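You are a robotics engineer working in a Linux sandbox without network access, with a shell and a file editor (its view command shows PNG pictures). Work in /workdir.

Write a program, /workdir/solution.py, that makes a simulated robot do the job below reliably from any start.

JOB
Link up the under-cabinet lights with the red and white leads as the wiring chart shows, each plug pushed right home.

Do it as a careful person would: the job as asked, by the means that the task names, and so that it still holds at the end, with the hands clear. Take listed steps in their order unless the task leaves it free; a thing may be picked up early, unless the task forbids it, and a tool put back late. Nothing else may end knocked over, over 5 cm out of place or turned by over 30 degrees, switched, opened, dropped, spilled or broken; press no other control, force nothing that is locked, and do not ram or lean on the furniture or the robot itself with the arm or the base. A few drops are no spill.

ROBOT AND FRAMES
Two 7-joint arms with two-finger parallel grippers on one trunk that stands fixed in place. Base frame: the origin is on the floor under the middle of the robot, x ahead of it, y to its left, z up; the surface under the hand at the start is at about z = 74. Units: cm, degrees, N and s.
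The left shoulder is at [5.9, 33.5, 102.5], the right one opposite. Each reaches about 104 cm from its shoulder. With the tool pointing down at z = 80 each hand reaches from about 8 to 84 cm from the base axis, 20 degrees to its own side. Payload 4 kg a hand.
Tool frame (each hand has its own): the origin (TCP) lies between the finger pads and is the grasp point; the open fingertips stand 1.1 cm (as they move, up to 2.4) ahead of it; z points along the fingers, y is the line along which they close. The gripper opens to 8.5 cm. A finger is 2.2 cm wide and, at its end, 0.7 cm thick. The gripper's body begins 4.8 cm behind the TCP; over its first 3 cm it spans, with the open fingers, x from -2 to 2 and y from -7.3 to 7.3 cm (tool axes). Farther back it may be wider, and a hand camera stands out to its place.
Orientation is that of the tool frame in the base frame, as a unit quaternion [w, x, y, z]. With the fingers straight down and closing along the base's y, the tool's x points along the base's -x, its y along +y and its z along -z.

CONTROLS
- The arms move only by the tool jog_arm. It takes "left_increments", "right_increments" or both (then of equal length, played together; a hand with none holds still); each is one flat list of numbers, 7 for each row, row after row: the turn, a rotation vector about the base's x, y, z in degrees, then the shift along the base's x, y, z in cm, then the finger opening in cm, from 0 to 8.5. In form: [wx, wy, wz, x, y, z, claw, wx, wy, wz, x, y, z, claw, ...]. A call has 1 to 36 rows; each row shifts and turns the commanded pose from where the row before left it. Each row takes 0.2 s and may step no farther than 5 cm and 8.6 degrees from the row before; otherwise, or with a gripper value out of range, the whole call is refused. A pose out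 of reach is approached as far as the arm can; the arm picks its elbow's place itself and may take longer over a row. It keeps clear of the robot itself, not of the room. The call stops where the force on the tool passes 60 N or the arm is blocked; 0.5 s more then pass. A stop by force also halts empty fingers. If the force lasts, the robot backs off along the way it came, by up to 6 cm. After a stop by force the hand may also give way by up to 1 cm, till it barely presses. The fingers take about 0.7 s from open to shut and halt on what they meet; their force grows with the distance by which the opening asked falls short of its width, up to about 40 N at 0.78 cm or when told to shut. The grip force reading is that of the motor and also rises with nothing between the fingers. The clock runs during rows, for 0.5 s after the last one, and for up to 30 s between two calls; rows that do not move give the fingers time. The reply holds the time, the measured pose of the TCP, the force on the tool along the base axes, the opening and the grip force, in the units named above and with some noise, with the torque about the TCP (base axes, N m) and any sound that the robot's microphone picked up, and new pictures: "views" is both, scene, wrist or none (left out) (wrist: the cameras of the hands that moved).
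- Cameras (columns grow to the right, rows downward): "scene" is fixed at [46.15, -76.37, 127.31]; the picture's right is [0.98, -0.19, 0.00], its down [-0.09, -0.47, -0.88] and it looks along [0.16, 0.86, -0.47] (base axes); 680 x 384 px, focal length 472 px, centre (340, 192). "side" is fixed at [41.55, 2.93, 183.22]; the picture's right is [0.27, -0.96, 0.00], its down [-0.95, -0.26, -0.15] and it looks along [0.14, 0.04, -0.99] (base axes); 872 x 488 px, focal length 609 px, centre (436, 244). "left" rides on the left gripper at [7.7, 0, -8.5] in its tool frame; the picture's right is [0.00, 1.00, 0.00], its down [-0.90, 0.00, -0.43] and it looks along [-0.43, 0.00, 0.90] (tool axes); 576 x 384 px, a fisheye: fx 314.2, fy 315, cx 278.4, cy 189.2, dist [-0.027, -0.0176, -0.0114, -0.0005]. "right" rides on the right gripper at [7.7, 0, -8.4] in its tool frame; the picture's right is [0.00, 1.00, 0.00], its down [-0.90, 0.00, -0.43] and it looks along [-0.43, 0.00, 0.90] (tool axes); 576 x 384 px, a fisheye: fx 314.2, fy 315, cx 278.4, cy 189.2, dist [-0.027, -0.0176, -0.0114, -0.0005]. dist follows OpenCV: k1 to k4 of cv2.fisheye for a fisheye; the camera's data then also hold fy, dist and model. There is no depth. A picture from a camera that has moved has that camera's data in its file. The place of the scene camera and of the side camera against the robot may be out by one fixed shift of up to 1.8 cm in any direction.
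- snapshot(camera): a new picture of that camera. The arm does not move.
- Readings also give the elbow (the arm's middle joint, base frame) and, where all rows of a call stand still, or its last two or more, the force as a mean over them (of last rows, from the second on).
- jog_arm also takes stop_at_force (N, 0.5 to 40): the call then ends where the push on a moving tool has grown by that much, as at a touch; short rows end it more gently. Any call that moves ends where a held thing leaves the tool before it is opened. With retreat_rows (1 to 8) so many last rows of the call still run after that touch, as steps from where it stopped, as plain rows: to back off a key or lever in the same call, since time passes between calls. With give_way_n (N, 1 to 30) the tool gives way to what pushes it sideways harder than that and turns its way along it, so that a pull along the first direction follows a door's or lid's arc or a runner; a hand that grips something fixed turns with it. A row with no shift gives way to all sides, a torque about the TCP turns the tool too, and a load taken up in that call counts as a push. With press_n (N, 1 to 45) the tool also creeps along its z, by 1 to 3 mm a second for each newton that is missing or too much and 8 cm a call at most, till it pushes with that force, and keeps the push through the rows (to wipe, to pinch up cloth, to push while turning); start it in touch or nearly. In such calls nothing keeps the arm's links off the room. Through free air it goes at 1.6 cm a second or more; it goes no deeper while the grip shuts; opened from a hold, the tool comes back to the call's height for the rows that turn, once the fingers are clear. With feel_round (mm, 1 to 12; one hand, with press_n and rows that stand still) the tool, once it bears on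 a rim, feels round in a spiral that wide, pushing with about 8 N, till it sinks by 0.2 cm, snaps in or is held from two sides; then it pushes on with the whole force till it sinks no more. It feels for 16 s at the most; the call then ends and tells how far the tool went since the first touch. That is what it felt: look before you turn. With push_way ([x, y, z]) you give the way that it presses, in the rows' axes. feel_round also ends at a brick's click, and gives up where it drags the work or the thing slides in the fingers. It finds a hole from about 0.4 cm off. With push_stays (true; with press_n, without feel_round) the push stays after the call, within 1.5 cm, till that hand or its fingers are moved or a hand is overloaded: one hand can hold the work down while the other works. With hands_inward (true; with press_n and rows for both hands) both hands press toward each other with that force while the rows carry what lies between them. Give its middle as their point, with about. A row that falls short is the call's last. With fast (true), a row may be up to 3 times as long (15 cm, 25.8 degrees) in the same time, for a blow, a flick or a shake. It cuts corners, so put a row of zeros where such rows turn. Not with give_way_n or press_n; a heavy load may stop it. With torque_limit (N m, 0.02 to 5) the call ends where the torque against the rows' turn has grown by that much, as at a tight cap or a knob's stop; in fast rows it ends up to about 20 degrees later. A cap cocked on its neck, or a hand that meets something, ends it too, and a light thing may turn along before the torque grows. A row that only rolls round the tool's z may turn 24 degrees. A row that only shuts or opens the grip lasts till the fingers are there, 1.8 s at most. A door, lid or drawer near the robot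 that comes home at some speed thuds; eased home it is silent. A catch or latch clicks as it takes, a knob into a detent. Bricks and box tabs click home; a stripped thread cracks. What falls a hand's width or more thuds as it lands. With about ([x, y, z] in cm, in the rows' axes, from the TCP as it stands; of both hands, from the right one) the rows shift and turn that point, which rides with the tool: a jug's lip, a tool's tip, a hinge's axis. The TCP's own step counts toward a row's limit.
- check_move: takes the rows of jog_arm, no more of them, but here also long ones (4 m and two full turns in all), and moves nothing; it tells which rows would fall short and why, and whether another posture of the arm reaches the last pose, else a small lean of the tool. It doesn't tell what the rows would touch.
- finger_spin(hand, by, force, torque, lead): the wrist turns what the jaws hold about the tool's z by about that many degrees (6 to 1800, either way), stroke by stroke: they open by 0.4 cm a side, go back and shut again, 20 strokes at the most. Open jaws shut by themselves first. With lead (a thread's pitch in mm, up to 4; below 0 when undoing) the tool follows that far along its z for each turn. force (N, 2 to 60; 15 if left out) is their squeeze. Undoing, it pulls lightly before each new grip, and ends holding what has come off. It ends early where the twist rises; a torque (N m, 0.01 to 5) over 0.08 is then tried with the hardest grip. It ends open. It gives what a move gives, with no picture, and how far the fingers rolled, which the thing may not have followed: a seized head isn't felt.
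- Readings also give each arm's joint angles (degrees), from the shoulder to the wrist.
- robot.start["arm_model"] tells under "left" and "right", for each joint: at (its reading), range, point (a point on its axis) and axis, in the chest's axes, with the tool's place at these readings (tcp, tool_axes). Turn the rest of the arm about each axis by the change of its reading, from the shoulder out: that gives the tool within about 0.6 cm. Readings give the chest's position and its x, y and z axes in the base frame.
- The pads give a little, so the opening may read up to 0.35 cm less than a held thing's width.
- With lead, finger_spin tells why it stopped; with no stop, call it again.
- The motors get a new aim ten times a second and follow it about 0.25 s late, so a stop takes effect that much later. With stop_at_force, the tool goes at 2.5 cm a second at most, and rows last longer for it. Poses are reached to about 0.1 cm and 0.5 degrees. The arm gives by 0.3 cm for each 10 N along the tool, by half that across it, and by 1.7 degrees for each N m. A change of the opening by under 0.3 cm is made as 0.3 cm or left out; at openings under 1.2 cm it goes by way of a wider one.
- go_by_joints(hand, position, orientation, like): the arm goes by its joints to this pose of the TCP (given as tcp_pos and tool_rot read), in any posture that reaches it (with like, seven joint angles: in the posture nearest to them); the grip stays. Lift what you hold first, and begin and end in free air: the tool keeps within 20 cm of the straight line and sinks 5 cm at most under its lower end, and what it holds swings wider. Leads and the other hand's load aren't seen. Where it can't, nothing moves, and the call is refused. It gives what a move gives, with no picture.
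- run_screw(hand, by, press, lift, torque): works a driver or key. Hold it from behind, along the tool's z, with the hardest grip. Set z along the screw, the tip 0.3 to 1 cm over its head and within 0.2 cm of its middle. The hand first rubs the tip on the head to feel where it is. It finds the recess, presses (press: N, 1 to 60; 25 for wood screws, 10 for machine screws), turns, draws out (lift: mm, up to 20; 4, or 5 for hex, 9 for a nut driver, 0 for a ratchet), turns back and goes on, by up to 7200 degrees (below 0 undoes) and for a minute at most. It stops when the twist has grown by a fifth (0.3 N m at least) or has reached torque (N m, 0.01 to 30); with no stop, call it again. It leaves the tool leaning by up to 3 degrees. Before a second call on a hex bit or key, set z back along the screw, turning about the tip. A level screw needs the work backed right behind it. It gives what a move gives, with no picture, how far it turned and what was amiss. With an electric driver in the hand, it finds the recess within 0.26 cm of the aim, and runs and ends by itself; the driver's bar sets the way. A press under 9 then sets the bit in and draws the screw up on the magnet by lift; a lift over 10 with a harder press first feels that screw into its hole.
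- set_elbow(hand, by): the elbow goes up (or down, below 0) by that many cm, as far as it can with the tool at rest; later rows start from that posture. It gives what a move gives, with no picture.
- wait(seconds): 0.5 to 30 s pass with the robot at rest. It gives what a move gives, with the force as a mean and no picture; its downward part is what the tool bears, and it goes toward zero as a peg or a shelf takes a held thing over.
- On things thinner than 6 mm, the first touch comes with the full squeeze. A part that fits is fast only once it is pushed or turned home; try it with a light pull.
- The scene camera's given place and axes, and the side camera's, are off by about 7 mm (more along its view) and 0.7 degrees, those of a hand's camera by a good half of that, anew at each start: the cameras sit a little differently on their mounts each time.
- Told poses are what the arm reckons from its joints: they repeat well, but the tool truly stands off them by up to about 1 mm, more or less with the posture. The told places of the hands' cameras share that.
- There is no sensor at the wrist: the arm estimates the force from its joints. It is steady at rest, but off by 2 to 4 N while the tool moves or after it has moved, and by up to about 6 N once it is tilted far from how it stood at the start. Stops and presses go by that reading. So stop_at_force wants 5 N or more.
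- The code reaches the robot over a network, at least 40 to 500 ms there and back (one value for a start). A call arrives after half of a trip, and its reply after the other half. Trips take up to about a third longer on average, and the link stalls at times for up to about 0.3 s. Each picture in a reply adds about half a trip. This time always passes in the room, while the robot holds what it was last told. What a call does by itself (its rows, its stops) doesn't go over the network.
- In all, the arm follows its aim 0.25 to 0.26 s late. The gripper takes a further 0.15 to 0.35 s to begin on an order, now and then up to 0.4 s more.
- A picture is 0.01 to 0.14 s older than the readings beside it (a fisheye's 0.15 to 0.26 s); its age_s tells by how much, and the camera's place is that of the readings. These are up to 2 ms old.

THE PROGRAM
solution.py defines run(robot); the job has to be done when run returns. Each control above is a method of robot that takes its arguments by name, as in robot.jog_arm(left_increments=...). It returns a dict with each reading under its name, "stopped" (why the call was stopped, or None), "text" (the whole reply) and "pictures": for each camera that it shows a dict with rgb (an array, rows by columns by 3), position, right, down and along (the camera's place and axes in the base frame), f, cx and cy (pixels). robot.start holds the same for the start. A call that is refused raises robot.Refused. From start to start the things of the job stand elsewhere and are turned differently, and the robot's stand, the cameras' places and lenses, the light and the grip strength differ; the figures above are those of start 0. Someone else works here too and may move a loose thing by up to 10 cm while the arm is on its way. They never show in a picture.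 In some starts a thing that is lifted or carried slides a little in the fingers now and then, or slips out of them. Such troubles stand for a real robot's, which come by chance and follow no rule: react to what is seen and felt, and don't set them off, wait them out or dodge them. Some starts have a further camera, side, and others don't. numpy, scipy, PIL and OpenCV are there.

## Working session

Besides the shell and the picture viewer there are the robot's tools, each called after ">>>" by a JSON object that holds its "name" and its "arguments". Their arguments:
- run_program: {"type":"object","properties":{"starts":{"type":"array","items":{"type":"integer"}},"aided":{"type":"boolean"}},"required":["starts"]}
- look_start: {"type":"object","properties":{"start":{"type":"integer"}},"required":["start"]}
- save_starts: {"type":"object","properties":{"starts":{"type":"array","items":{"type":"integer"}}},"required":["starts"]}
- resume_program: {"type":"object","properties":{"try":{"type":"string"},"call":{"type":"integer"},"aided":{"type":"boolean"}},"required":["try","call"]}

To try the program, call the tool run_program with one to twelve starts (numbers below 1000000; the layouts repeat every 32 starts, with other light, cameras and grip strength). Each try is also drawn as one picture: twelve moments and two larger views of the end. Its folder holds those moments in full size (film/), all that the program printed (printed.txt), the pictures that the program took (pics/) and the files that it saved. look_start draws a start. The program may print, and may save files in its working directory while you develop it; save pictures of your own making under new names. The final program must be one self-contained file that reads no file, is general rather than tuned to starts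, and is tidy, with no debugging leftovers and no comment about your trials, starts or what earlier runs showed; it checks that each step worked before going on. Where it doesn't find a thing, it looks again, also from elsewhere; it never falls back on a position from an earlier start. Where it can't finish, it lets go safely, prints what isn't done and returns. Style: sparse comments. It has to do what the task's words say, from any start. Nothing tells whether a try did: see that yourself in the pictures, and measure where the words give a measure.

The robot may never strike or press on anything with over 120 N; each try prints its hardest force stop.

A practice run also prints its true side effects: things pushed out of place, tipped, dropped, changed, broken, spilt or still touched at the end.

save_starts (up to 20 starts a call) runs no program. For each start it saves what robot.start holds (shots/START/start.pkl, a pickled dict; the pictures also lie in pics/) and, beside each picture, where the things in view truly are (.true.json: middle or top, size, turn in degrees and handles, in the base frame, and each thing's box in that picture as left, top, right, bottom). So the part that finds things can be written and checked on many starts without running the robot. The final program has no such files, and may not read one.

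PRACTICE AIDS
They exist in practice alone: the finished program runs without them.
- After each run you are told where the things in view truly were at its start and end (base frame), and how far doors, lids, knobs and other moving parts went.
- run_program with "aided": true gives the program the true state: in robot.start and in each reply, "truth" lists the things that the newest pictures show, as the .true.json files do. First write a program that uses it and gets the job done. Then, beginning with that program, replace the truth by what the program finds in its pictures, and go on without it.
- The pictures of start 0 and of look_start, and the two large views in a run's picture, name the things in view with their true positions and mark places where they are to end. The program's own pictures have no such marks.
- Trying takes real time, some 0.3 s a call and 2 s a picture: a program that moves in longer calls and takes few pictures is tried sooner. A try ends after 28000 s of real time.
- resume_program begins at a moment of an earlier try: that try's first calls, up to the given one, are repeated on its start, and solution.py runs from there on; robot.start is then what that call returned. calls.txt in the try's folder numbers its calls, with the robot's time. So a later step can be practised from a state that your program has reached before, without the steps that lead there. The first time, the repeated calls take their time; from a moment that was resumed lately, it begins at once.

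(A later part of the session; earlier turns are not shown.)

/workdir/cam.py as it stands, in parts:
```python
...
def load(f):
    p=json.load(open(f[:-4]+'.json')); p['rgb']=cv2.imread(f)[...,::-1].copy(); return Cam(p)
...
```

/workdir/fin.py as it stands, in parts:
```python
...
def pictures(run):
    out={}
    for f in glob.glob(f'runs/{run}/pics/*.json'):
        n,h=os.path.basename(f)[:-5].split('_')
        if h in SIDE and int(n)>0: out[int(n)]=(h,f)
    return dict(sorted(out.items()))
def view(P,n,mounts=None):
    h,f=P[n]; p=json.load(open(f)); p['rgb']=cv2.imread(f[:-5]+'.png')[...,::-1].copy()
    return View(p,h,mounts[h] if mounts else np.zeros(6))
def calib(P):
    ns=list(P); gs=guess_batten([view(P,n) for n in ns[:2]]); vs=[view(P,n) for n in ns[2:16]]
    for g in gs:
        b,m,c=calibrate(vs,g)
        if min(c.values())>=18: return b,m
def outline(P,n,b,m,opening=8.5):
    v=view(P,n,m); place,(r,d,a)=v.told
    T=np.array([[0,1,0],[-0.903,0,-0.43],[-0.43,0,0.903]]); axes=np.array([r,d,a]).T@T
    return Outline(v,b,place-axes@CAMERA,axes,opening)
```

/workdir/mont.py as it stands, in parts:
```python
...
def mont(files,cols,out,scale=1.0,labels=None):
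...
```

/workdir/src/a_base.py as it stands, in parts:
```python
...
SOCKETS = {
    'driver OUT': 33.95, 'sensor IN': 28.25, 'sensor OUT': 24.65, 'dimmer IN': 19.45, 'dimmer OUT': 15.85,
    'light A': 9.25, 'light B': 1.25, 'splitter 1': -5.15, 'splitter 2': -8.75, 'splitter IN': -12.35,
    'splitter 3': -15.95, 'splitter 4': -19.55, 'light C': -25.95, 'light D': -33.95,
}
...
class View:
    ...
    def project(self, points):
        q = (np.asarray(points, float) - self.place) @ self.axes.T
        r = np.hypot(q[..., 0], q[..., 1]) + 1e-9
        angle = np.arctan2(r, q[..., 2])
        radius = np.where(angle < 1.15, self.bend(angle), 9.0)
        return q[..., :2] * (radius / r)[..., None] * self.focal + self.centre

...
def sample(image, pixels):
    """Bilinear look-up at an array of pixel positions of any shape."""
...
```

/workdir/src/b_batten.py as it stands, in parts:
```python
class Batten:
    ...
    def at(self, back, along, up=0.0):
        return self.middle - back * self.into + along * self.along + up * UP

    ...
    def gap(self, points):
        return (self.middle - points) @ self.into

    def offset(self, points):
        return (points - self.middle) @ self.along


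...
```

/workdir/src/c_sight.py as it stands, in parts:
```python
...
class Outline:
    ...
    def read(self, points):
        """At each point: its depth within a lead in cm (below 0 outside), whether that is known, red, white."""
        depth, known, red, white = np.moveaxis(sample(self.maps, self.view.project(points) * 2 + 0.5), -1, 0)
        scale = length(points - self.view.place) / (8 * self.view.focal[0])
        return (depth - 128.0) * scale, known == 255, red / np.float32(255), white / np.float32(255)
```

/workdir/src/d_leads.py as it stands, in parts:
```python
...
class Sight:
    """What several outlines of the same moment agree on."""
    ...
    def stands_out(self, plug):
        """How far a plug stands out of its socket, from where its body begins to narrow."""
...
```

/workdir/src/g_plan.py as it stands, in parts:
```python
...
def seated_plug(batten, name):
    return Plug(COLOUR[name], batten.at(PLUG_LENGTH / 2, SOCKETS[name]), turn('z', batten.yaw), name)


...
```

>>> {"name": "run_program", "arguments": {"starts": [224,225,226,227,228,229,230,231,232,233]}}

```text
start 224: the program ran to its end; ended at 3152 s after 1017 calls; force stops 0; side effects: none; picture: runs/030_start224/film.png
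truly, at the start (base frame, cm): link lead middle [55.8, 36.6, 74.2]; barrel plug middle [65.6, 42.0, 74.6], turned -73.0 degrees; barrel plug middle [66.9, 37.4, 74.6], turned -73.0 degrees; link lead middle [48.8, 34.3, 74.4]; barrel plug middle [59.6, 31.7, 74.7], turned -118.0 degrees; barrel plug middle [57.5, 27.1, 74.6], turned -113.0 degrees; link lead middle [47.3, 20.5, 74.2]; barrel plug middle [58.1, 17.6, 74.6], turned -118.0 degrees; barrel plug middle [55.9, 13.3, 74.6], turned -118.0 degrees; link lead middle [52.2, 12.1, 74.3]; barrel plug middle [63.2, 12.5, 74.6], turned -99.0 degrees; barrel plug middle [62.5, 7.7, 74.6], turned -99.0 degrees; link lead middle [55.7, 1.9, 74.2]; barrel plug middle [66.5, -1.2, 74.6], turned -118.0 degrees; barrel plug middle [64.3, -5.4, 74.6], turned -118.0 degrees; link lead middle [54.6, -12.1, 74.2]
truly, at the end (base frame, cm): link lead middle [60.6, 36.5, 76.0]; barrel plug middle [71.3, 39.5, 78.1], turned -90.0 degrees; barrel plug middle [71.3, 33.8, 78.1], turned -90.0 degrees; link lead middle [60.6, 27.9, 76.0]; barrel plug middle [71.4, 30.2, 78.1], turned -90.0 degrees; barrel plug middle [71.3, 25.0, 78.1], turned -90.0 degrees; link lead middle [64.3, 6.1, 77.1]; barrel plug middle [71.4, 21.4, 78.1], turned -90.0 degrees; barrel plug middle [71.4, -6.8, 78.1], turned -90.0 degrees; link lead middle [61.1, 8.2, 76.0]; barrel plug middle [71.4, 14.8, 78.1], turned -90.0 degrees; barrel plug middle [71.4, 0.4, 78.1], turned -90.0 degrees; link lead middle [61.4, 2.8, 76.7]; barrel plug middle [71.4, -3.2, 78.1], turned -90.0 degrees; barrel plug middle [71.4, 6.8, 78.1], turned -90.0 degrees; link lead middle [60.8, -15.3, 75.9]
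All seven leads are plugged in as the chart shows.

start 225: the program ran to its end; ended at 1375 s after 460 calls; force stops 0; side effects: none; picture: runs/030_start225/film.png
truly, at the start (base frame, cm): link lead middle [54.8, 38.7, 74.2]; barrel plug middle [66.0, 37.5, 74.6], turned -109.0 degrees; barrel plug middle [64.4, 32.9, 74.6], turned -109.0 degrees; link lead middle [47.5, 20.1, 74.2]; barrel plug middle [57.8, 24.4, 74.6], turned -80.0 degrees; barrel plug middle [58.6, 19.7, 74.6], turned -80.0 degrees; link lead middle [56.8, 15.0, 74.2]; barrel plug middle [68.0, 15.9, 74.6], turned -98.0 degrees; barrel plug middle [67.3, 11.1, 74.6], turned -98.0 degrees; link lead middle [51.8, -0.8, 74.2]; barrel plug middle [62.0, 3.9, 74.6], turned -74.0 degrees; barrel plug middle [63.1, -0.7, 74.6], turned -78.0 degrees; link lead middle [55.6, -8.5, 74.2]; barrel plug middle [66.8, -8.5, 74.6], turned -96.0 degrees; barrel plug middle [65.7, -13.1, 74.6], turned -104.0 degrees; link lead middle [46.6, -15.2, 74.2]
truly, at the end (base frame, cm): link lead middle [60.6, 31.5, 76.1]; barrel plug middle [71.3, 34.5, 78.1], turned -90.0 degrees; barrel plug middle [71.4, 28.8, 78.1], turned -90.0 degrees; link lead middle [60.6, 22.4, 76.0]; barrel plug middle [71.3, 25.2, 78.1], turned -90.0 degrees; barrel plug middle [71.4, 20.0, 78.1], turned -90.0 degrees; link lead middle [63.7, 2.3, 77.0]; barrel plug middle [71.4, 16.4, 78.1], turned -90.0 degrees; barrel plug middle [71.4, -11.8, 78.1], turned -89.0 degrees; link lead middle [61.1, 2.6, 76.0]; barrel plug middle [71.4, 9.8, 78.1], turned -90.0 degrees; barrel plug middle [71.4, -4.6, 78.1], turned -90.0 degrees; link lead middle [60.8, -3.1, 76.0]; barrel plug middle [71.4,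 1.8, 78.1], turned -90.0 degrees; barrel plug middle [71.4, -8.2, 78.1], turned -90.0 degrees; link lead middle [60.8, -20.2, 76.0]
All seven leads are plugged in as the chart shows.

start 226: the program ran to its end; ended at 1256 s after 436 calls; force stops 0; side effects: none; picture: runs/030_start226/film.png
truly, at the start (base frame, cm): link lead middle [56.2, 30.1, 74.2]; barrel plug middle [67.2, 32.2, 74.6], turned -92.0 degrees; barrel plug middle [67.1, 27.4, 74.6], turned -92.0 degrees; link lead middle [46.3, 18.0, 74.2]; barrel plug middle [56.8, 14.1, 74.6], turned -123.0 degrees; barrel plug middle [54.2, 10.1, 74.6], turned -123.0 degrees; link lead middle [50.7, 6.5, 74.2]; barrel plug middle [61.7, 8.3, 74.6], turned -92.0 degrees; barrel plug middle [61.5, 3.5, 74.6], turned -92.0 degrees; link lead middle [52.1, -0.9, 74.2]; barrel plug middle [63.3, -2.4, 74.6], turned -110.0 degrees; barrel plug middle [61.6, -6.9, 74.6], turned -110.0 degrees; link lead middle [54.4, -18.5, 74.2]; barrel plug middle [65.5, -19.5, 74.6], turned -108.0 degrees; barrel plug middle [64.1, -24.1, 74.6], turned -108.0 degrees; link lead middle [45.7, -31.3, 74.2]
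truly, at the end (base frame, cm): link lead middle [60.6, 21.4, 76.1]; barrel plug middle [71.4, 24.5, 78.1], turned -90.0 degrees; barrel plug middle [71.4, 18.8, 78.1], turned -90.0 degrees; link lead middle [60.7, 12.9, 76.1]; barrel plug middle [71.4, 15.2, 78.1], turned -90.0 degrees; barrel plug middle [71.4, 10.0, 78.1], turned -90.0 degrees; link lead middle [63.7, -7.7, 76.9]; barrel plug middle [71.4, 6.4, 78.1], turned -90.0 degrees; barrel plug middle [71.4, -21.8, 78.1], turned -90.0 degrees; link lead middle [61.1, -7.6, 76.0]; barrel plug middle [71.4, -0.2, 78.1], turned -90.0 degrees; barrel plug middle [71.4, -14.6, 78.1], turned -90.0 degrees; link lead middle [60.8, -13.1, 76.0]; barrel plug middle [71.4, -8.2, 78.1], turned -90.0 degrees; barrel plug middle [71.4, -18.2, 78.1], turned -90.0 degrees; link lead middle [60.8, -30.5, 76.1]
All seven leads are plugged in as the chart shows.

start 227: the program ran to its end; ended at 1644 s after 535 calls; force stops 0; side effects: none; picture: runs/030_start227/film.png
truly, at the start (base frame, cm): link lead middle [54.5, 40.2, 74.2]; barrel plug middle [65.1, 36.8, 74.6], turned -120.0 degrees; barrel plug middle [62.7, 32.6, 74.6], turned -120.0 degrees; link lead middle [54.5, 28.9, 74.2]; barrel plug middle [65.6, 27.6, 74.6], turned -109.0 degrees; barrel plug middle [64.0, 23.1, 74.6], turned -109.0 degrees; link lead middle [53.8, 14.2, 74.2]; barrel plug middle [64.9, 15.9, 74.6], turned -94.0 degrees; barrel plug middle [64.6, 11.1, 74.6], turned -94.0 degrees; link lead middle [57.5, 2.2, 74.2]; barrel plug middle [68.5, 4.2, 74.6], turned -92.0 degrees; barrel plug middle [68.4, -0.6, 74.6], turned -92.0 degrees; link lead middle [54.7, -8.8, 74.4]; barrel plug middle [65.1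, -4.4, 74.6], turned -78.0 degrees; barrel plug middle [65.9, -9.2, 74.7], turned -79.0 degrees; link lead middle [55.9, -12.6, 74.2]
truly, at the end (base frame, cm): link lead middle [60.6, 31.4, 76.1]; barrel plug middle [71.4, 34.5, 78.1], turned -90.0 degrees; barrel plug middle [71.3, 28.8, 78.1], turned -90.0 degrees; link lead middle [60.6, 22.4, 76.0]; barrel plug middle [71.4, 25.2, 78.1], turned -90.0 degrees; barrel plug middle [71.4, 20.0, 78.1], turned -90.0 degrees; link lead middle [63.7, 2.3, 76.8]; barrel plug middle [71.4, 16.4, 78.1], turned -90.0 degrees; barrel plug middle [71.4, -11.8, 78.1], turned -90.0 degrees; link lead middle [61.0, 2.7, 76.2]; barrel plug middle [71.4, 9.8, 78.1], turned -90.0 degrees; barrel plug middle [71.4, -4.6, 78.1], turned -90.0 degrees; link lead middle [60.8, -3.3, 75.8]; barrel plug middle [71.4, 1.8, 78.1], turned -90.0 degrees; barrel plug middle [71.4, -8.2, 78.1], turned -90.0 degrees; link lead middle [60.8, -20.5, 76.0]
All seven leads are plugged in as the chart shows.

start 228: the program ran to its end; ended at 1568 s after 565 calls; force stops 0; side effects: none; picture: runs/030_start228/film.png
truly, at the start (base frame, cm): link lead middle [49.1, 38.0, 74.2]; barrel plug middle [58.2, 44.6, 74.6], turned -66.0 degrees; barrel plug middle [60.1, 40.2, 74.6], turned -66.0 degrees; link lead middle [56.7, 31.6, 74.2]; barrel plug middle [66.8, 36.6, 74.6], turned -76.0 degrees; barrel plug middle [67.9, 31.9, 74.6], turned -76.0 degrees; link lead middle [48.0, 17.1, 74.2]; barrel plug middle [59.0, 18.9, 74.6], turned -93.0 degrees; barrel plug middle [58.8, 14.1, 74.6], turned -93.0 degrees; link lead middle [55.4, 7.8, 74.3]; barrel plug middle [65.0, 12.0, 74.6], turned -83.0 degrees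; barrel plug middle [67.2, 7.3, 74.6], turned -87.0 degrees; link lead middle [54.4, 4.1, 74.3]; barrel plug middle [65.5, 1.2, 74.6], turned -112.0 degrees; barrel plug middle [62.8, -2.6, 74.6], turned -117.0 degrees; link lead middle [49.2, -14.2, 74.2]
truly, at the end (base frame, cm): link lead middle [60.6, 36.4, 76.1]; barrel plug middle [71.4, 39.5, 78.1], turned -90.0 degrees; barrel plug middle [71.4, 33.8, 78.1], turned -90.0 degrees; link lead middle [60.6, 27.3, 76.0]; barrel plug middle [71.4, 30.2, 78.1], turned -90.0 degrees; barrel plug middle [71.4, 25.0, 78.1], turned -90.0 degrees; link lead middle [63.7, 7.3, 76.9]; barrel plug middle [71.4, 21.4, 78.1], turned -89.0 degrees; barrel plug middle [71.4, -6.8, 78.1], turned -91.0 degrees; link lead middle [61.1, 6.9, 76.1]; barrel plug middle [71.4, 14.8, 78.1], turned -90.0 degrees; barrel plug middle [71.4, 0.4, 78.1], turned -90.0 degrees; link lead middle [61.2, 3.8, 75.9]; barrel plug middle [71.3, 6.8, 78.0], turned -91.0 degrees; barrel plug middle [71.4, -3.2, 78.1], turned -91.0 degrees; link lead middle [60.8, -15.3, 76.0]
All seven leads are plugged in as the chart shows.

start 229: the program ran to its end; ended at 1403 s after 481 calls; force stops 0; side effects: none; picture: runs/030_start229/film.png
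truly, at the start (base frame, cm): link lead middle [53.1, 32.8, 74.4]; barrel plug middle [63.1, 39.2, 74.6], turned -68.0 degrees; barrel plug middle [63.7, 33.5, 74.6], turned -67.0 degrees; link lead middle [52.3, 30.8, 74.4]; barrel plug middle [63.6, 29.3, 74.7], turned -105.0 degrees; barrel plug middle [61.5, 25.0, 74.6], turned -115.0 degrees; link lead middle [47.1, 11.8, 74.2]; barrel plug middle [58.1, 13.8, 74.6], turned -92.0 degrees; barrel plug middle [57.9, 9.0, 74.6], turned -92.0 degrees; link lead middle [52.1, -4.8, 74.2]; barrel plug middle [60.8, 2.2, 74.6], turned -64.0 degrees; barrel plug middle [62.9, -2.1, 74.6], turned -64.0 degrees; link lead middle [56.4, -13.9, 74.4]; barrel plug middle [65.8, -8.3, 74.6], turned -79.0 degrees; barrel plug middle [67.7, -13.0, 74.6], turned -70.0 degrees; link lead middle [53.7, -16.8, 74.5]
truly, at the end (base frame, cm): link lead middle [60.6, 31.4, 76.0]; barrel plug middle [71.3, 34.5, 78.1], turned -90.0 degrees; barrel plug middle [71.4, 28.8, 78.1], turned -90.0 degrees; link lead middle [60.6, 22.4, 76.1]; barrel plug middle [71.4, 25.2, 78.1], turned -90.0 degrees; barrel plug middle [71.4, 20.0, 78.1], turned -90.0 degrees; link lead middle [63.7, 2.3, 76.9]; barrel plug middle [71.4, 16.4, 78.1], turned -89.0 degrees; barrel plug middle [71.4, -11.8, 78.1], turned -90.0 degrees; link lead middle [61.1, 2.6, 75.9]; barrel plug middle [71.4, 9.8, 78.1], turned -90.0 degrees; barrel plug middle [71.4, -4.6, 78.1], turned -90.0 degrees; link lead middle [62.4, -7.3, 76.2]; barrel plug middle [71.4, 1.8, 78.1], turned -89.0 degrees; barrel plug middle [71.4, -8.2, 78.1], turned -90.0 degrees; link lead middle [62.3, -18.1, 76.5]
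All seven leads are plugged in as the chart shows.

start 230: the program ran to its end; ended at 1410 s after 457 calls; force stops 0; side effects: none; picture: runs/030_start230/film.png
truly, at the start (base frame, cm): link lead middle [50.8, 30.7, 74.4]; barrel plug middle [60.7, 36.1, 74.6], turned -73.0 degrees; barrel plug middle [61.9, 31.5, 74.6], turned -74.0 degrees; link lead middle [46.0, 23.8, 74.3]; barrel plug middle [56.2, 19.4, 74.6], turned -124.0 degrees; barrel plug middle [53.5, 15.4, 74.6], turned -127.0 degrees; link lead middle [54.0, 6.7, 74.2]; barrel plug middle [64.5, 10.2, 74.6], turned -82.0 degrees; barrel plug middle [65.2, 5.4, 74.6], turned -82.0 degrees; link lead middle [52.5, -1.8, 74.2]; barrel plug middle [63.7, -2.7, 74.6], turned -109.0 degrees; barrel plug middle [62.1, -7.2, 74.6], turned -109.0 degrees; link lead middle [53.8, -16.4, 74.2]; barrel plug middle [64.0, -11.7, 74.6], turned -75.0 degrees; barrel plug middle [64.8, -16.0, 74.6], turned -84.0 degrees; link lead middle [46.4, -22.4, 74.3]
truly, at the end (base frame, cm): link lead middle [60.7, 25.9, 76.1]; barrel plug middle [71.4, 29.5, 78.1], turned -90.0 degrees; barrel plug middle [71.4, 23.8, 78.1], turned -90.0 degrees; link lead middle [60.8, 19.3, 76.2]; barrel plug middle [71.4, 20.2, 78.1], turned -90.0 degrees; barrel plug middle [71.4, 15.0, 78.1], turned -90.0 degrees; link lead middle [63.9, -3.0, 77.0]; barrel plug middle [71.4, 11.4, 78.1], turned -89.0 degrees; barrel plug middle [71.4, -16.8, 78.1], turned -90.0 degrees; link lead middle [61.1, -2.4, 76.0]; barrel plug middle [71.4, 4.8, 78.1], turned -90.0 degrees; barrel plug middle [71.4, -9.6, 78.1], turned -90.0 degrees; link lead middle [60.8, -8.1, 76.0]; barrel plug middle [71.4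, -3.2, 78.1], turned -90.0 degrees; barrel plug middle [71.4, -13.2, 78.1], turned -90.0 degrees; link lead middle [60.8, -25.2, 76.0]
All seven leads are plugged in as the chart shows.

start 231: the program ran to its end; ended at 1981 s after 701 calls; force stops 0; side effects: none; picture: runs/030_start231/film.png
truly, at the start (base frame, cm): link lead middle [49.9, 34.2, 74.2]; barrel plug middle [61.2, 34.5, 74.6], turned -101.0 degrees; barrel plug middle [60.2, 29.8, 74.6], turned -101.0 degrees; link lead middle [50.5, 21.9, 74.2]; barrel plug middle [61.7, 21.3, 74.6], turned -105.0 degrees; barrel plug middle [60.4, 16.7, 74.6], turned -105.0 degrees; link lead middle [47.1, 8.4, 74.2]; barrel plug middle [58.2, 9.3, 74.6], turned -98.0 degrees; barrel plug middle [57.6, 4.5, 74.6], turned -98.0 degrees; link lead middle [55.2, -8.9, 74.3]; barrel plug middle [64.2, -2.5, 74.6], turned -69.0 degrees; barrel plug middle [66.5, -6.9, 74.6], turned -69.0 degrees; link lead middle [50.7, -12.1, 74.3]; barrel plug middle [61.9, -11.4, 74.7], turned -98.0 degrees; barrel plug middle [61.1, -16.2, 74.6], turned -99.0 degrees; link lead middle [46.7, -29.3, 74.3]
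truly, at the end (base frame, cm): link lead middle [60.6, 26.4, 76.0]; barrel plug middle [71.3, 29.5, 78.1], turned -90.0 degrees; barrel plug middle [71.3, 23.8, 78.1], turned -90.0 degrees; link lead middle [60.6, 17.9, 76.1]; barrel plug middle [71.4, 20.2, 78.1], turned -90.0 degrees; barrel plug middle [71.4, 15.0, 78.1], turned -90.0 degrees; link lead middle [63.7, -2.5, 76.7]; barrel plug middle [71.4, 11.4, 78.1], turned -89.0 degrees; barrel plug middle [71.4, -16.7, 78.1], turned -91.0 degrees; link lead middle [61.1, -2.8, 75.9]; barrel plug middle [71.4, 4.8, 78.1], turned -89.0 degrees; barrel plug middle [71.4, -9.6, 78.1], turned -90.0 degrees; link lead middle [60.8, -8.8, 76.1]; barrel plug middle [71.4, -3.2, 78.1], turned -90.0 degrees; barrel plug middle [71.4, -13.2, 78.1], turned -90.0 degrees; link lead middle [60.8, -25.5, 75.9]
All seven leads are plugged in as the chart shows.

start 232: the program ran to its end; ended at 1270 s after 434 calls; force stops 0; side effects: none; picture: runs/030_start232/film.png
truly, at the start (base frame, cm): link lead middle [46.4, 33.6, 74.3]; barrel plug middle [56.0, 39.4, 74.6], turned -71.0 degrees; barrel plug middle [57.5, 34.9, 74.7], turned -73.0 degrees; link lead middle [52.7, 30.0, 74.2]; barrel plug middle [63.7, 27.6, 74.6], turned -114.0 degrees; barrel plug middle [61.7, 23.3, 74.6], turned -115.0 degrees; link lead middle [52.2, 12.4, 74.4]; barrel plug middle [61.8, 18.6, 74.6], turned -68.0 degrees; barrel plug middle [63.1, 13.9, 74.7], turned -69.0 degrees; link lead middle [57.6, 8.0, 74.2]; barrel plug middle [68.1, 4.1, 74.6], turned -121.0 degrees; barrel plug middle [65.5, 0.2, 74.6], turned -123.0 degrees; link lead middle [48.0, -5.6, 74.2]; barrel plug middle [59.1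, -4.4, 74.6], turned -96.0 degrees; barrel plug middle [58.6, -9.2, 74.6], turned -96.0 degrees; link lead middle [49.6, -19.1, 74.2]
truly, at the end (base frame, cm): link lead middle [60.6, 31.4, 76.1]; barrel plug middle [71.3, 34.5, 78.1], turned -90.0 degrees; barrel plug middle [71.3, 28.8, 78.1], turned -90.0 degrees; link lead middle [60.6, 22.4, 76.1]; barrel plug middle [71.4, 25.2, 78.1], turned -90.0 degrees; barrel plug middle [71.3, 20.0, 78.1], turned -90.0 degrees; link lead middle [63.7, 2.0, 76.7]; barrel plug middle [71.3, 16.4, 78.1], turned -88.0 degrees; barrel plug middle [71.3, -11.7, 78.1], turned -91.0 degrees; link lead middle [61.4, -1.2, 76.0]; barrel plug middle [71.4, 1.8, 78.1], turned -90.0 degrees; barrel plug middle [71.4, -8.2, 78.1], turned -91.0 degrees; link lead middle [61.0, 2.3, 76.2]; barrel plug middle [71.4, 9.8, 78.1], turned -90.0 degrees; barrel plug middle [71.4, -4.6, 78.1], turned -90.0 degrees; link lead middle [60.8, -20.2, 76.0]
All seven leads are plugged in as the chart shows.

start 233: the program ran to its end; ended at 1321 s after 467 calls; force stops 0; side effects: none; picture: runs/030_start233/film.png
truly, at the start (base frame, cm): link lead middle [57.1, 52.5, 74.2]; barrel plug middle [67.7, 48.8, 74.6], turned -122.0 degrees; barrel plug middle [65.2, 44.7, 74.6], turned -122.0 degrees; link lead middle [52.1, 32.0, 74.2]; barrel plug middle [62.3, 36.4, 74.6], turned -79.0 degrees; barrel plug middle [63.3, 31.7, 74.6], turned -79.0 degrees; link lead middle [50.9, 17.7, 74.3]; barrel plug middle [58.8, 25.4, 74.6], turned -60.0 degrees; barrel plug middle [61.5, 21.6, 74.6], turned -59.0 degrees; link lead middle [51.0, 12.6, 74.3]; barrel plug middle [61.9, 15.0, 74.6], turned -84.0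 degrees; barrel plug middle [61.8, 11.9, 74.6], turned -89.0 degrees; link lead middle [56.2, -4.6, 74.2]; barrel plug middle [64.9, 2.4, 74.6], turned -63.0 degrees; barrel plug middle [67.1, -1.9, 74.6], turned -64.0 degrees; link lead middle [54.7, -13.5, 74.4]
truly, at the end (base frame, cm): link lead middle [60.6, 41.4, 76.1]; barrel plug middle [71.3, 44.5, 78.1], turned -90.0 degrees; barrel plug middle [71.4, 38.8, 78.1], turned -90.0 degrees; link lead middle [60.6, 32.3, 76.1]; barrel plug middle [71.4, 35.2, 78.1], turned -90.0 degrees; barrel plug middle [71.4, 30.0, 78.1], turned -90.0 degrees; link lead middle [63.6, 12.3, 77.0]; barrel plug middle [71.3, 26.4, 78.1], turned -89.0 degrees; barrel plug middle [71.4, -1.8, 78.1], turned -90.0 degrees; link lead middle [61.1, 12.9, 75.9]; barrel plug middle [71.4, 19.8, 78.1], turned -90.0 degrees; barrel plug middle [71.4, 5.4, 78.1], turned -90.0 degrees; link lead middle [60.8, 6.9, 76.0]; barrel plug middle [71.4, 11.8, 78.1], turned -90.0 degrees; barrel plug middle [71.4, 1.8, 78.1], turned -90.0 degrees; link lead middle [60.8, -10.5, 76.0]
All seven leads are plugged in as the chart shows.
```

```bash
cd /workdir && cat fin.py t27.py mont.py; ls runs/030_start224 runs/030_start224/film; ls runs/030_start224/pics | tail -5; cut -d' ' -f4- runs/030_start224/calls.txt | sort | uniq -c | sort -rn | head; cat runs/030_start224/printed.txt
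```

```text
"offline access to runs of the final build (pictures only)"
from dev import *
import os
G={'log':lambda *a:None}
exec(src(*'abcdefgh'),G); globals().update({k:v for k,v in G.items() if k not in('log',)})
def pictures(run):
    out={}
    for f in glob.glob(f'runs/{run}/pics/*.json'):
        n,h=os.path.basename(f)[:-5].split('_')
        if h in SIDE and int(n)>0: out[int(n)]=(h,f)
    return dict(sorted(out.items()))
def view(P,n,mounts=None):
    h,f=P[n]; p=json.load(open(f)); p['rgb']=cv2.imread(f[:-5]+'.png')[...,::-1].copy()
    return View(p,h,mounts[h] if mounts else np.zeros(6))
def calib(P):
    ns=list(P); gs=guess_batten([view(P,n) for n in ns[:2]]); vs=[view(P,n) for n in ns[2:16]]
    for g in gs:
        b,m,c=calibrate(vs,g)
        if min(c.values())>=18: return b,m
def outline(P,n,b,m,opening=8.5):
    v=view(P,n,m); place,(r,d,a)=v.told
    T=np.array([[0,1,0],[-0.903,0,-0.43],[-0.43,0,0.903]]); axes=np.array([r,d,a]).T@T
    return Outline(v,b,place-axes@CAMERA,axes,opening)
from fin import *
P=pictures('025_start153'); b,m=calib(P); print(b.middle,b.yaw)
for ns in ([232,234,235,236,237,238,239,240,241,242,243,244],[245,247,248,249,250],[264,265,266,267,268],[282,283,284,285,286,288,289],[292,293,294,295,296],[310,311,312,313],[328,329,330,331,332],[373,374,376,377],[402,403,404,405,406],[485,486,488,489,490,491,492,493,494,478,479,480,481,482,483],[511,512,513,514,516,517,518,519,520]):
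    S=Sight([outline(P,n,b,m) for n in ns],b)
    print(ns[0],[round(float(S.stands_out(seated_plug(b,k))),2) for k in SOCKETS])
import sys,cv2,numpy as np
def mont(files,cols,out,scale=1.0,labels=None):
    ims=[cv2.imread(f) if isinstance(f,str) else f for f in files]
    ims=[cv2.resize(i,None,fx=scale,fy=scale,interpolation=cv2.INTER_AREA if scale<1 else cv2.INTER_CUBIC) for i in ims]
    h=max(i.shape[0] for i in ims);w=max(i.shape[1] for i in ims)
    rows=(len(ims)+cols-1)//cols
    M=np.zeros((h*rows,w*cols,3),np.uint8)
    for k,i in enumerate(ims):
        i=i.copy()
        l=labels[k] if labels else (files[k] if isinstance(files[k],str) else str(k))
        cv2.putText(i,str(l)[-40:],(3,14),0,0.45,(0,255,255),1)
        M[k//cols*h:k//cols*h+i.shape[0],k%cols*w:k%cols*w+i.shape[1]]=i
    cv2.imwrite(out,M)
if __name__=='__main__':
    mont(sys.argv[4:],int(sys.argv[2]),sys.argv[1],float(sys.argv[3]))
runs/030_start224:
calls.txt
film
film.png
pics
printed.txt
solution.py

runs/030_start224/film:
00_0s.png
01_50s.png
02_130s.png
03_251s.png
04_497s.png
05_768s.png
06_1061s.png
07_1313s.png
08_1799s.png
09_2214s.png
10_2870s.png
11_3152s.png
986_right.png
988_right.json
988_right.png
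999_right.json
999_right.png
    975 jog_arm
     42 check_move
All seven leads are plugged in as the chart shows.
```

View /workdir/runs/030_start224/film.png

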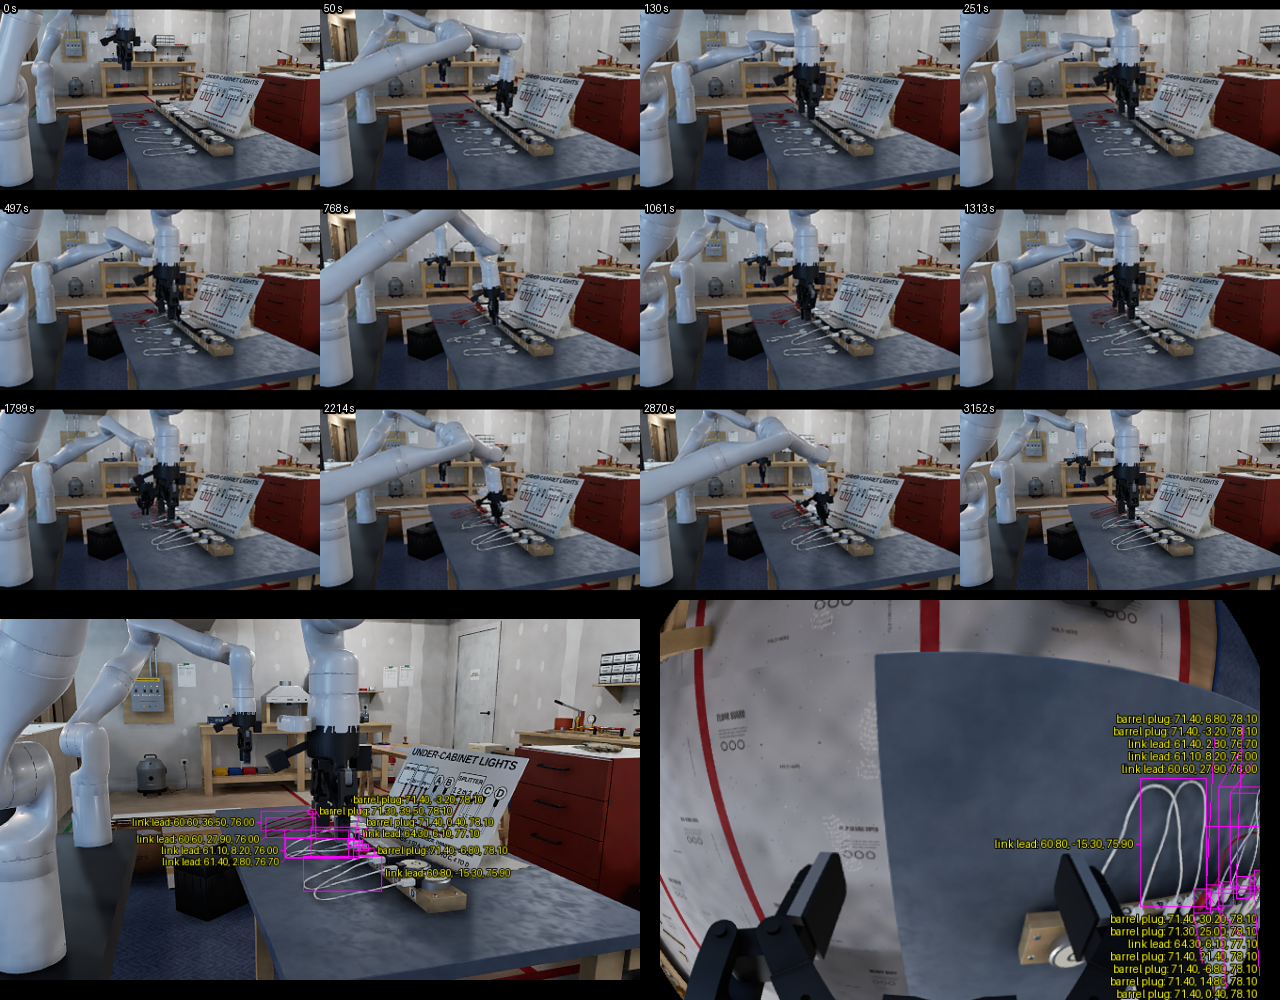

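```bash
cd /workdir && cat > endfin.py <<'E'
"endfin.py RUN: measure and show the end state of final-build runs"
import sys
from fin import *
from mont import mont
from multiprocessing import Pool
def one(d):
    run=d[5:]; P=pictures(run); b,m=calib(P); ns=list(P)
    V={n:view(P,n,m) for n in ns[-60:]}
    close=[n for n in V if abs(b.gap(V[n].place)-5)<1.5 and abs(V[n].place[2]-b.table-23)<0.8][-15:]
    S=Sight([outline(P,n,b,m) for n in close],b)
    outs=[round(float(S.stands_out(seated_plug(b,k))),2) for k in SOCKETS]
    n=min([n for n in ns[-24:]],key=lambda n:abs(b.offset(V[n].place)+24)+0.5*abs(b.gap(V[n].place)-12))
    v=V[n]; px=0.06
    al=np.arange(-1,-42,-px); bk=np.arange(-2,24,px)
    pts=b.at(bk[:,None,None],al[None,:,None],0)
    img=sample(v.rgb,v.project(pts))[...,::-1].copy()
    return run,len(close),outs,img
ds=sorted(glob.glob(f'runs/{sys.argv[1]}_start*'))
with Pool(4) as p: R=p.map(one,ds)
for r in R: print(r[0],r[1],r[2])
mont([r[3] for r in R],3,'v/a.png',0.75,[r[0] for r in R])
E
python endfin.py 030
```

```text
030_start224 15 [0.05, 0.02, 0.02, -0.0, -0.0, -0.1, -0.08, -0.08, -0.05, -0.0, -0.08, -0.08, -0.03, -0.08]
030_start225 15 [0.02, 0.02, 0.02, 0.02, 0.02, -0.05, -0.03, -0.03, -0.03, 0.05, -0.05, -0.08, -0.03, -0.08]
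030_start226 15 [-0.03, -0.08, -0.05, -0.03, -0.0, -0.05, -0.05, -0.05, -0.05, 0.02, -0.05, -0.05, 0.02, -0.03]
030_start227 15 [-0.05, -0.05, -0.03, -0.03, -0.05, -0.08, -0.0, -0.03, -0.03, 0.05, -0.03, -0.03, -0.0, -0.08]
030_start228 15 [-0.1, -0.08, -0.08, -0.05, -0.05, -0.13, -0.08, -0.08, -0.08, 0.02, -0.05, -0.03, -0.05, -0.03]
030_start229 6 [1.57, 1.57, 1.57, 1.57, 1.57, 1.57, 1.57, 0.07, 0.07, 0.07, -0.0, -0.0, -0.03, 0.02]
030_start230 15 [-0.03, -0.08, -0.05, -0.08, -0.08, -0.15, -0.03, -0.05, -0.08, -0.0, -0.05, -0.05, -0.05, -0.05]
030_start231 15 [-0.03, -0.03, -0.03, -0.03, -0.05, -0.1, -0.05, -0.05, -0.05, -0.0, -0.03, -0.03, -0.0, 0.02]
030_start232 9 [0.02, 0.02, 0.02, 0.02, -0.03, -0.1, -0.03, -0.05, -0.08, 0.05, 1.57, 1.57, 1.57, 1.57]
030_start233 8 [1.57, 1.57, 1.57, 1.57, 1.57, 1.57, 1.57, 1.57, -0.5, 0.12, -0.03, -0.05, -0.08, -0.1]
```

View /workdir/v/a.png

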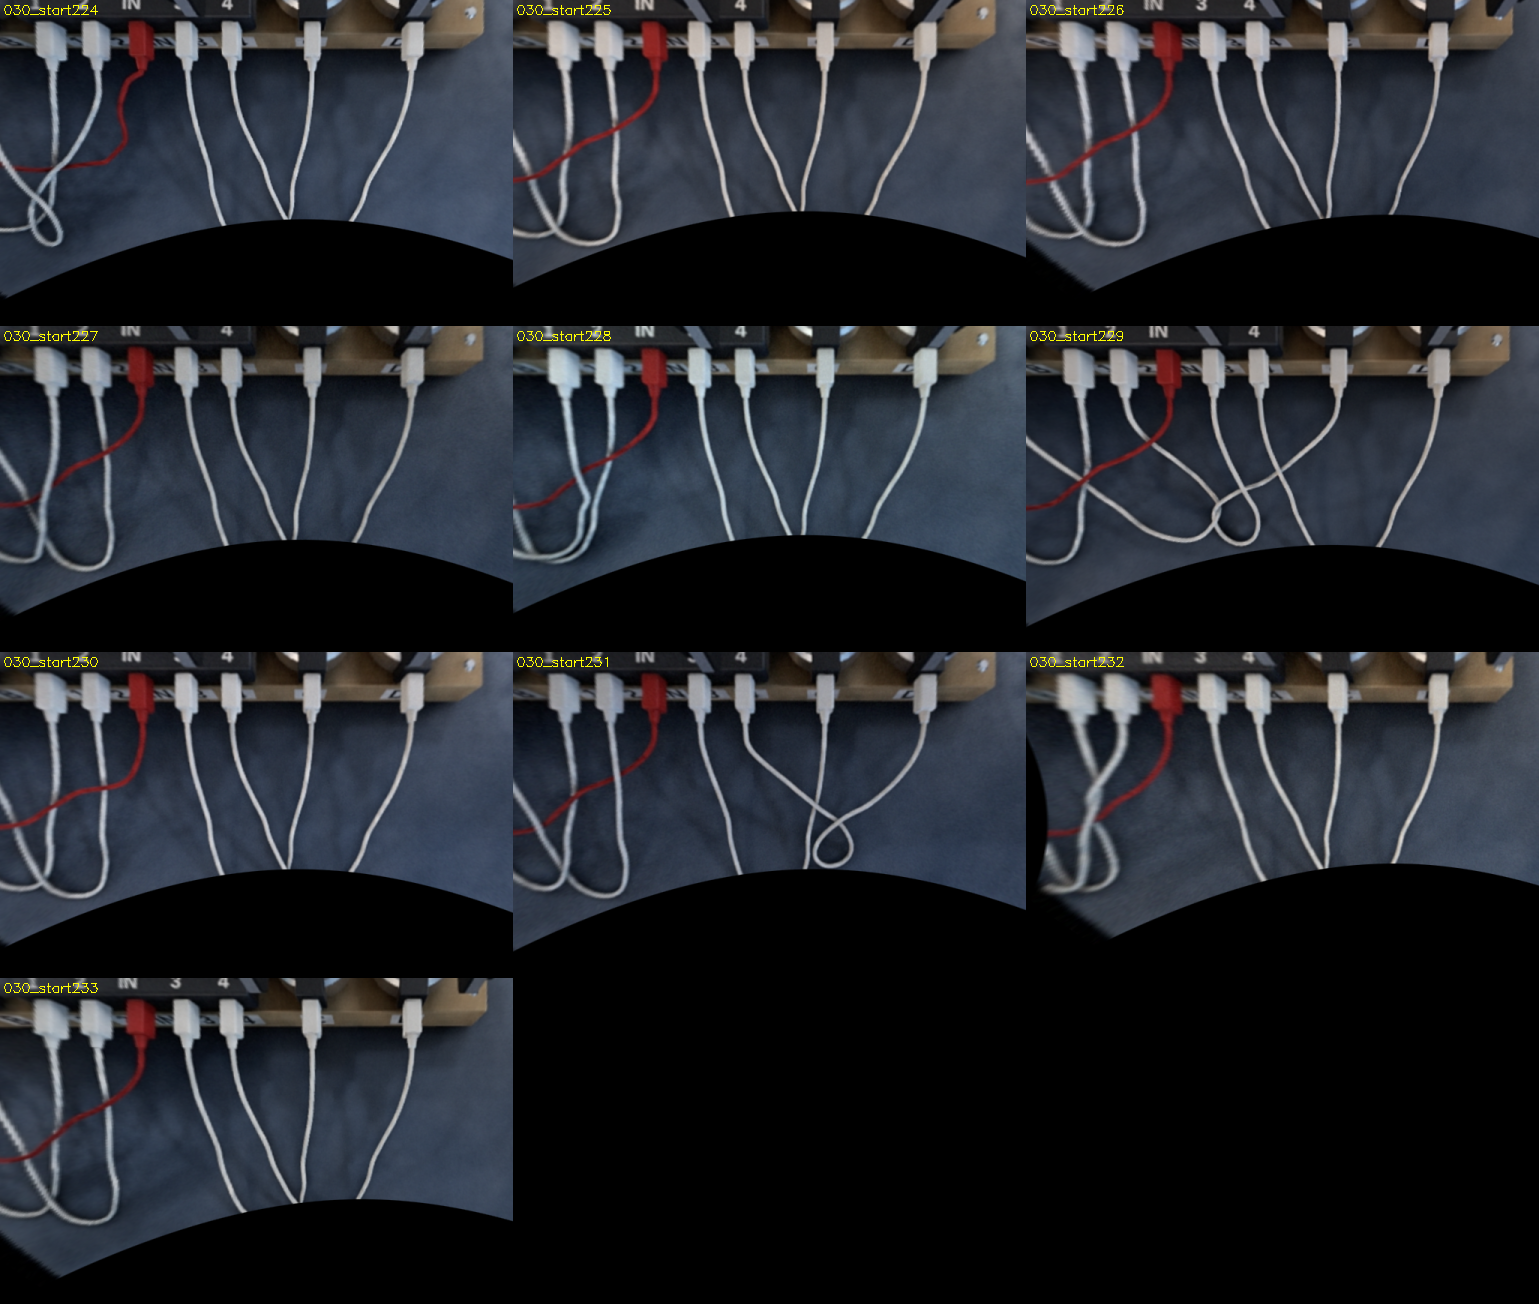

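```bash
cd /workdir && sed -i 's/^    close=.*/    close=ns[-38:-23]/' endfin.py && python endfin.py 030 && cat > tl.py <<'E'
"tl.py RUN: where the hand camera looked, as a timeline of bursts"
import sys
from fin import *
P=pictures(sys.argv[1]); b,m=calib(P)
T={int(l.split()[0]):float(l.split()[1]) for l in open(f'runs/{sys.argv[1]}/calls.txt')}
ns=list(P); groups=[[ns[0]]]
for a,n in zip(ns,ns[1:]):
    (groups[-1].append(n) if n-a<=2 else groups.append([n]))
for g in groups:
    al=[b.offset(np.array(json.load(open(P[n][1]))['position'])) for n in g]
    print(f'{g[0]}-{g[-1]}({len(g)},{T[g[0]]:.0f}s,{np.mean(al):.0f})',end=' ')
E
python tl.py 030_start224; echo; echo; python tl.py 030_start231
```

```text
030_start224 15 [0.05, 0.02, 0.02, -0.0, -0.0, -0.1, -0.08, -0.08, -0.05, -0.0, -0.08, -0.08, -0.03, -0.08]
030_start225 15 [0.02, 0.02, 0.02, 0.02, 0.02, -0.05, -0.03, -0.03, -0.03, 0.05, -0.05, -0.08, -0.03, -0.08]
030_start226 15 [-0.03, -0.08, -0.05, -0.03, -0.0, -0.05, -0.05, -0.05, -0.05, 0.02, -0.05, -0.05, 0.02, -0.03]
030_start227 15 [-0.05, -0.05, -0.03, -0.03, -0.05, -0.08, -0.0, -0.03, -0.03, 0.05, -0.03, -0.03, -0.0, -0.08]
030_start228 15 [-0.1, -0.08, -0.08, -0.05, -0.05, -0.13, -0.08, -0.08, -0.08, 0.02, -0.05, -0.03, -0.05, -0.03]
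030_start229 15 [-0.0, -0.0, 0.02, -0.0, -0.0, -0.05, -0.0, 0.02, -0.03, 0.02, -0.0, -0.0, -0.03, 0.02]
030_start230 15 [-0.03, -0.08, -0.05, -0.08, -0.08, -0.15, -0.03, -0.05, -0.08, -0.0, -0.05, -0.05, -0.05, -0.05]
030_start231 15 [-0.03, -0.03, -0.03, -0.03, -0.05, -0.1, -0.05, -0.05, -0.05, -0.0, -0.03, -0.03, -0.0, 0.02]
030_start232 15 [0.02, 0.02, 0.02, 0.02, -0.03, -0.1, -0.03, -0.08, -0.08, 0.02, 0.05, -0.0, 0.02, -0.1]
030_start233 15 [0.05, 0.05, 0.02, 0.05, 0.02, -0.05, -0.05, -0.03, -0.03, 0.05, -0.0, -0.05, -0.08, -0.08]
1-2(2,2s,-6) 6-15(7,21s,20) 18-40(16,60s,-27) 43-71(20,166s,24) 87-108(17,312s,22) 124-128(5,419s,7) 131-131(1,456s,9) 146-161(14,503s,-13) 164-171(6,556s,3) 186-192(6,629s,32) 207-225(17,692s,27) 239-239(1,798s,6) 242-245(4,804s,-10) 248-261(11,823s,-19) 271-277(6,894s,-20) 291-361(61,960s,-6) 376-382(6,1232s,13) 396-463(60,1292s,2) 481-487(6,1584s,-34) 501-501(1,1645s,3) 504-519(15,1654s,-26) 534-539(5,1754s,-7) 542-552(9,1778s,-9) 562-569(6,1837s,-10) 585-611(22,1912s,-4) 621-648(22,2020s,-5) 657-684(22,2133s,-5) 693-720(22,2248s,-5) 729-745(14,2365s,-6) 763-792(23,2471s,-6) 801-816(14,2566s,-8) 831-837(6,2646s,25) 847-853(6,2684s,20) 863-869(6,2725s,9) 881-888(6,2768s,-5) 898-904(6,2811s,28) 914-920(6,2854s,34) 931-938(6,2896s,-16) 948-954(6,2938s,-26) 965-971(6,2984s,16) 982-988(6,3031s,-12) 999-1005(6,3079s,-34) 1015-1021(6,3128s,-19) 

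1-2(2,2s,4) 5-14(7,15s,19) 17-26(7,49s,-16) 29-40(9,80s,35) 43-67(19,116s,-22) 70-70(1,218s,-26) 86-108(18,272s,-17) 124-128(5,370s,-2) 131-131(1,387s,-6) 146-170(22,425s,4) 173-187(14,526s,-22) 190-197(6,572s,3) 213-219(6,632s,27) 234-270(34,703s,8) 273-279(6,806s,22) 293-299(6,867s,35) 313-331(17,917s,29) 346-364(16,1006s,-14) 373-380(6,1075s,14) 393-432(36,1153s,4) 436-436(1,1274s,16) 450-457(6,1305s,-11) 470-488(17,1359s,-11) 501-517(14,1442s,-30) 526-573(42,1502s,-13) 581-597(14,1649s,-28) 606-621(14,1708s,-25) 630-636(6,1770s,-28) 649-664(14,1820s,-27) 670-684(14,1876s,-25) 695-709(14,1940s,-25) Traceback (most recent call last):
  File "/workdir/tl.py", line 11, in <module>
    print(f'{g[0]}-{g[-1]}({len(g)},{T[g[0]]:.0f}s,{np.mean(al):.0f})',end=' ')
                                     ~^^^^^^
KeyError: 1032
Traceback (most recent call last):
  File "/workdir/tl.py", line 11, in <module>
    print(f'{g[0]}-{g[-1]}({len(g)},{T[g[0]]:.0f}s,{np.mean(al):.0f})',end=' ')
                                     ~^^^^^^
KeyError: 723
```

```bash
cd /workdir && cat > seq.py <<'E'
"seq.py RUN along n..: top-down views near given picture numbers"
import sys
from fin import *
from mont import mont
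P=pictures(sys.argv[1]); b,m=calib(P); c=float(sys.argv[2]); ims=[];ls=[]
for a in sys.argv[3:]:
    lo,hi=map(int,a.split('-'))
    V={n:view(P,n,m) for n in P if lo<=n<=hi}
    n=min(V,key=lambda n:abs(b.offset(V[n].place)-c)+0.7*abs(b.gap(V[n].place)-20))
    px=0.09; al=np.arange(c+22,c-22,-px); bk=np.arange(-2,28,px)
    ims.append(sample(V[n].rgb,V[n].project(b.at(bk[:,None,None],al[None,:,None],-3.0)))[...,::-1].copy()); ls.append(f'{sys.argv[1][4:]} {n}')
mont(ims,3,'v/a.png',1.0,ls)
E
python seq.py 030_start224 -3 504-519 542-552 585-611 621-648 657-684 693-720 729-745 763-792 801-816
```

```text
(no output)
```

View /workdir/v/a.png

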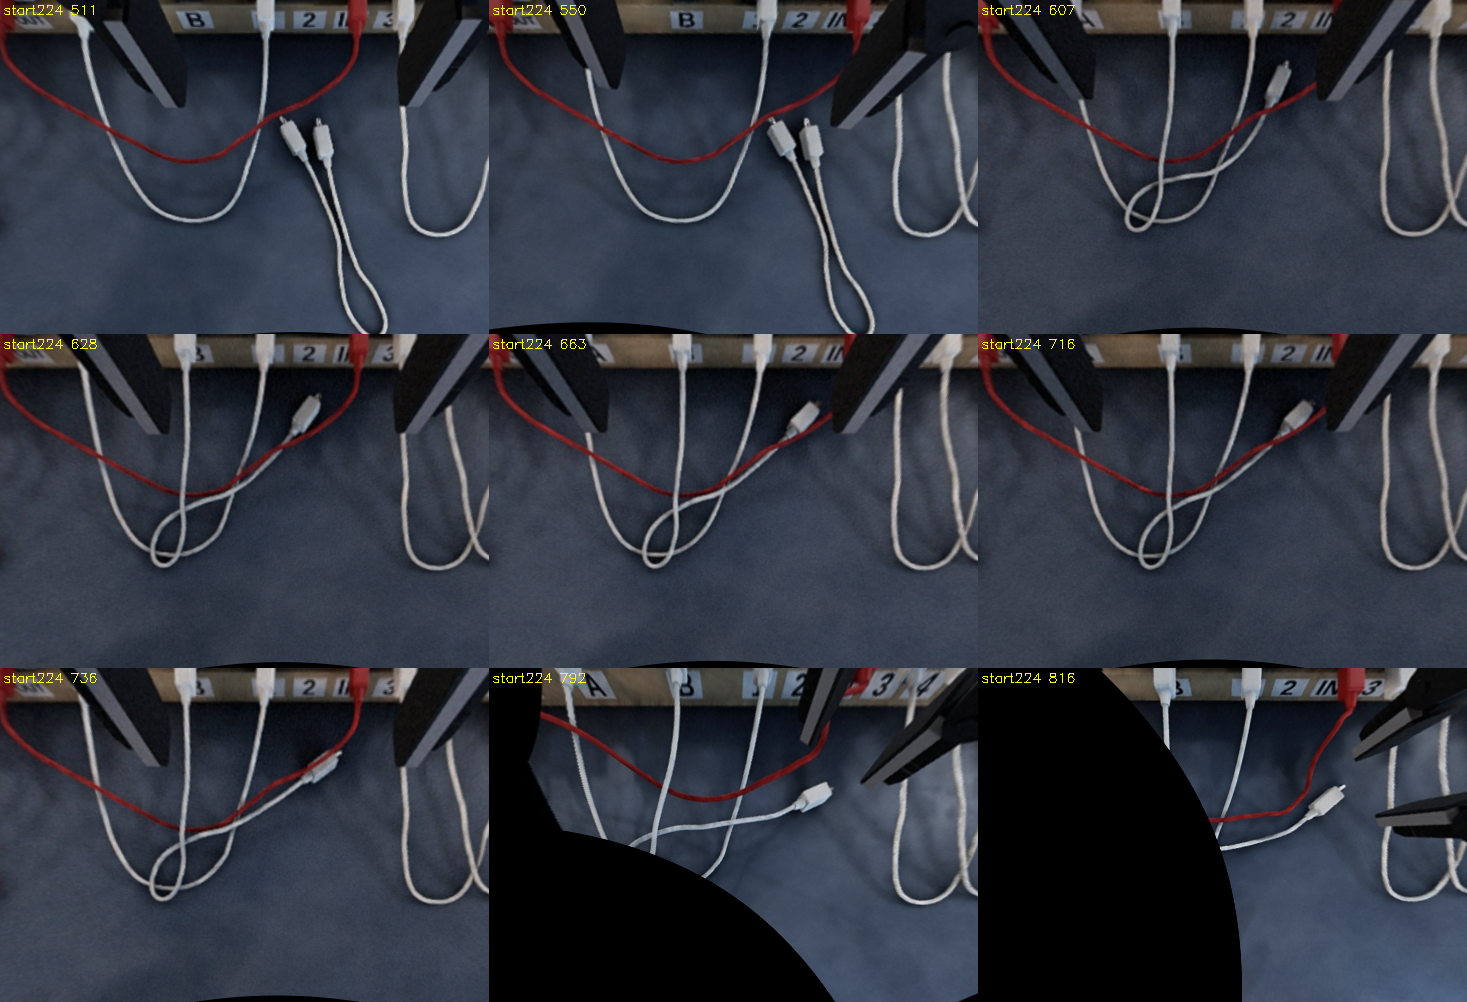

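```bash
cd /workdir && python seq.py 030_start231 -24 470-488 501-517 526-545 556-573 581-597 606-621 630-636 649-664 670-684; python - <<'E'
import sys
sys.argv=['x']
L=open('/workdir/runs/030_start231/calls.txt').read().split('\n');print(len(L),L[-3:])
E
```

```text
702 ['700 1953.4 s jog_arm', '701 1981.2 s jog_arm', '']
```

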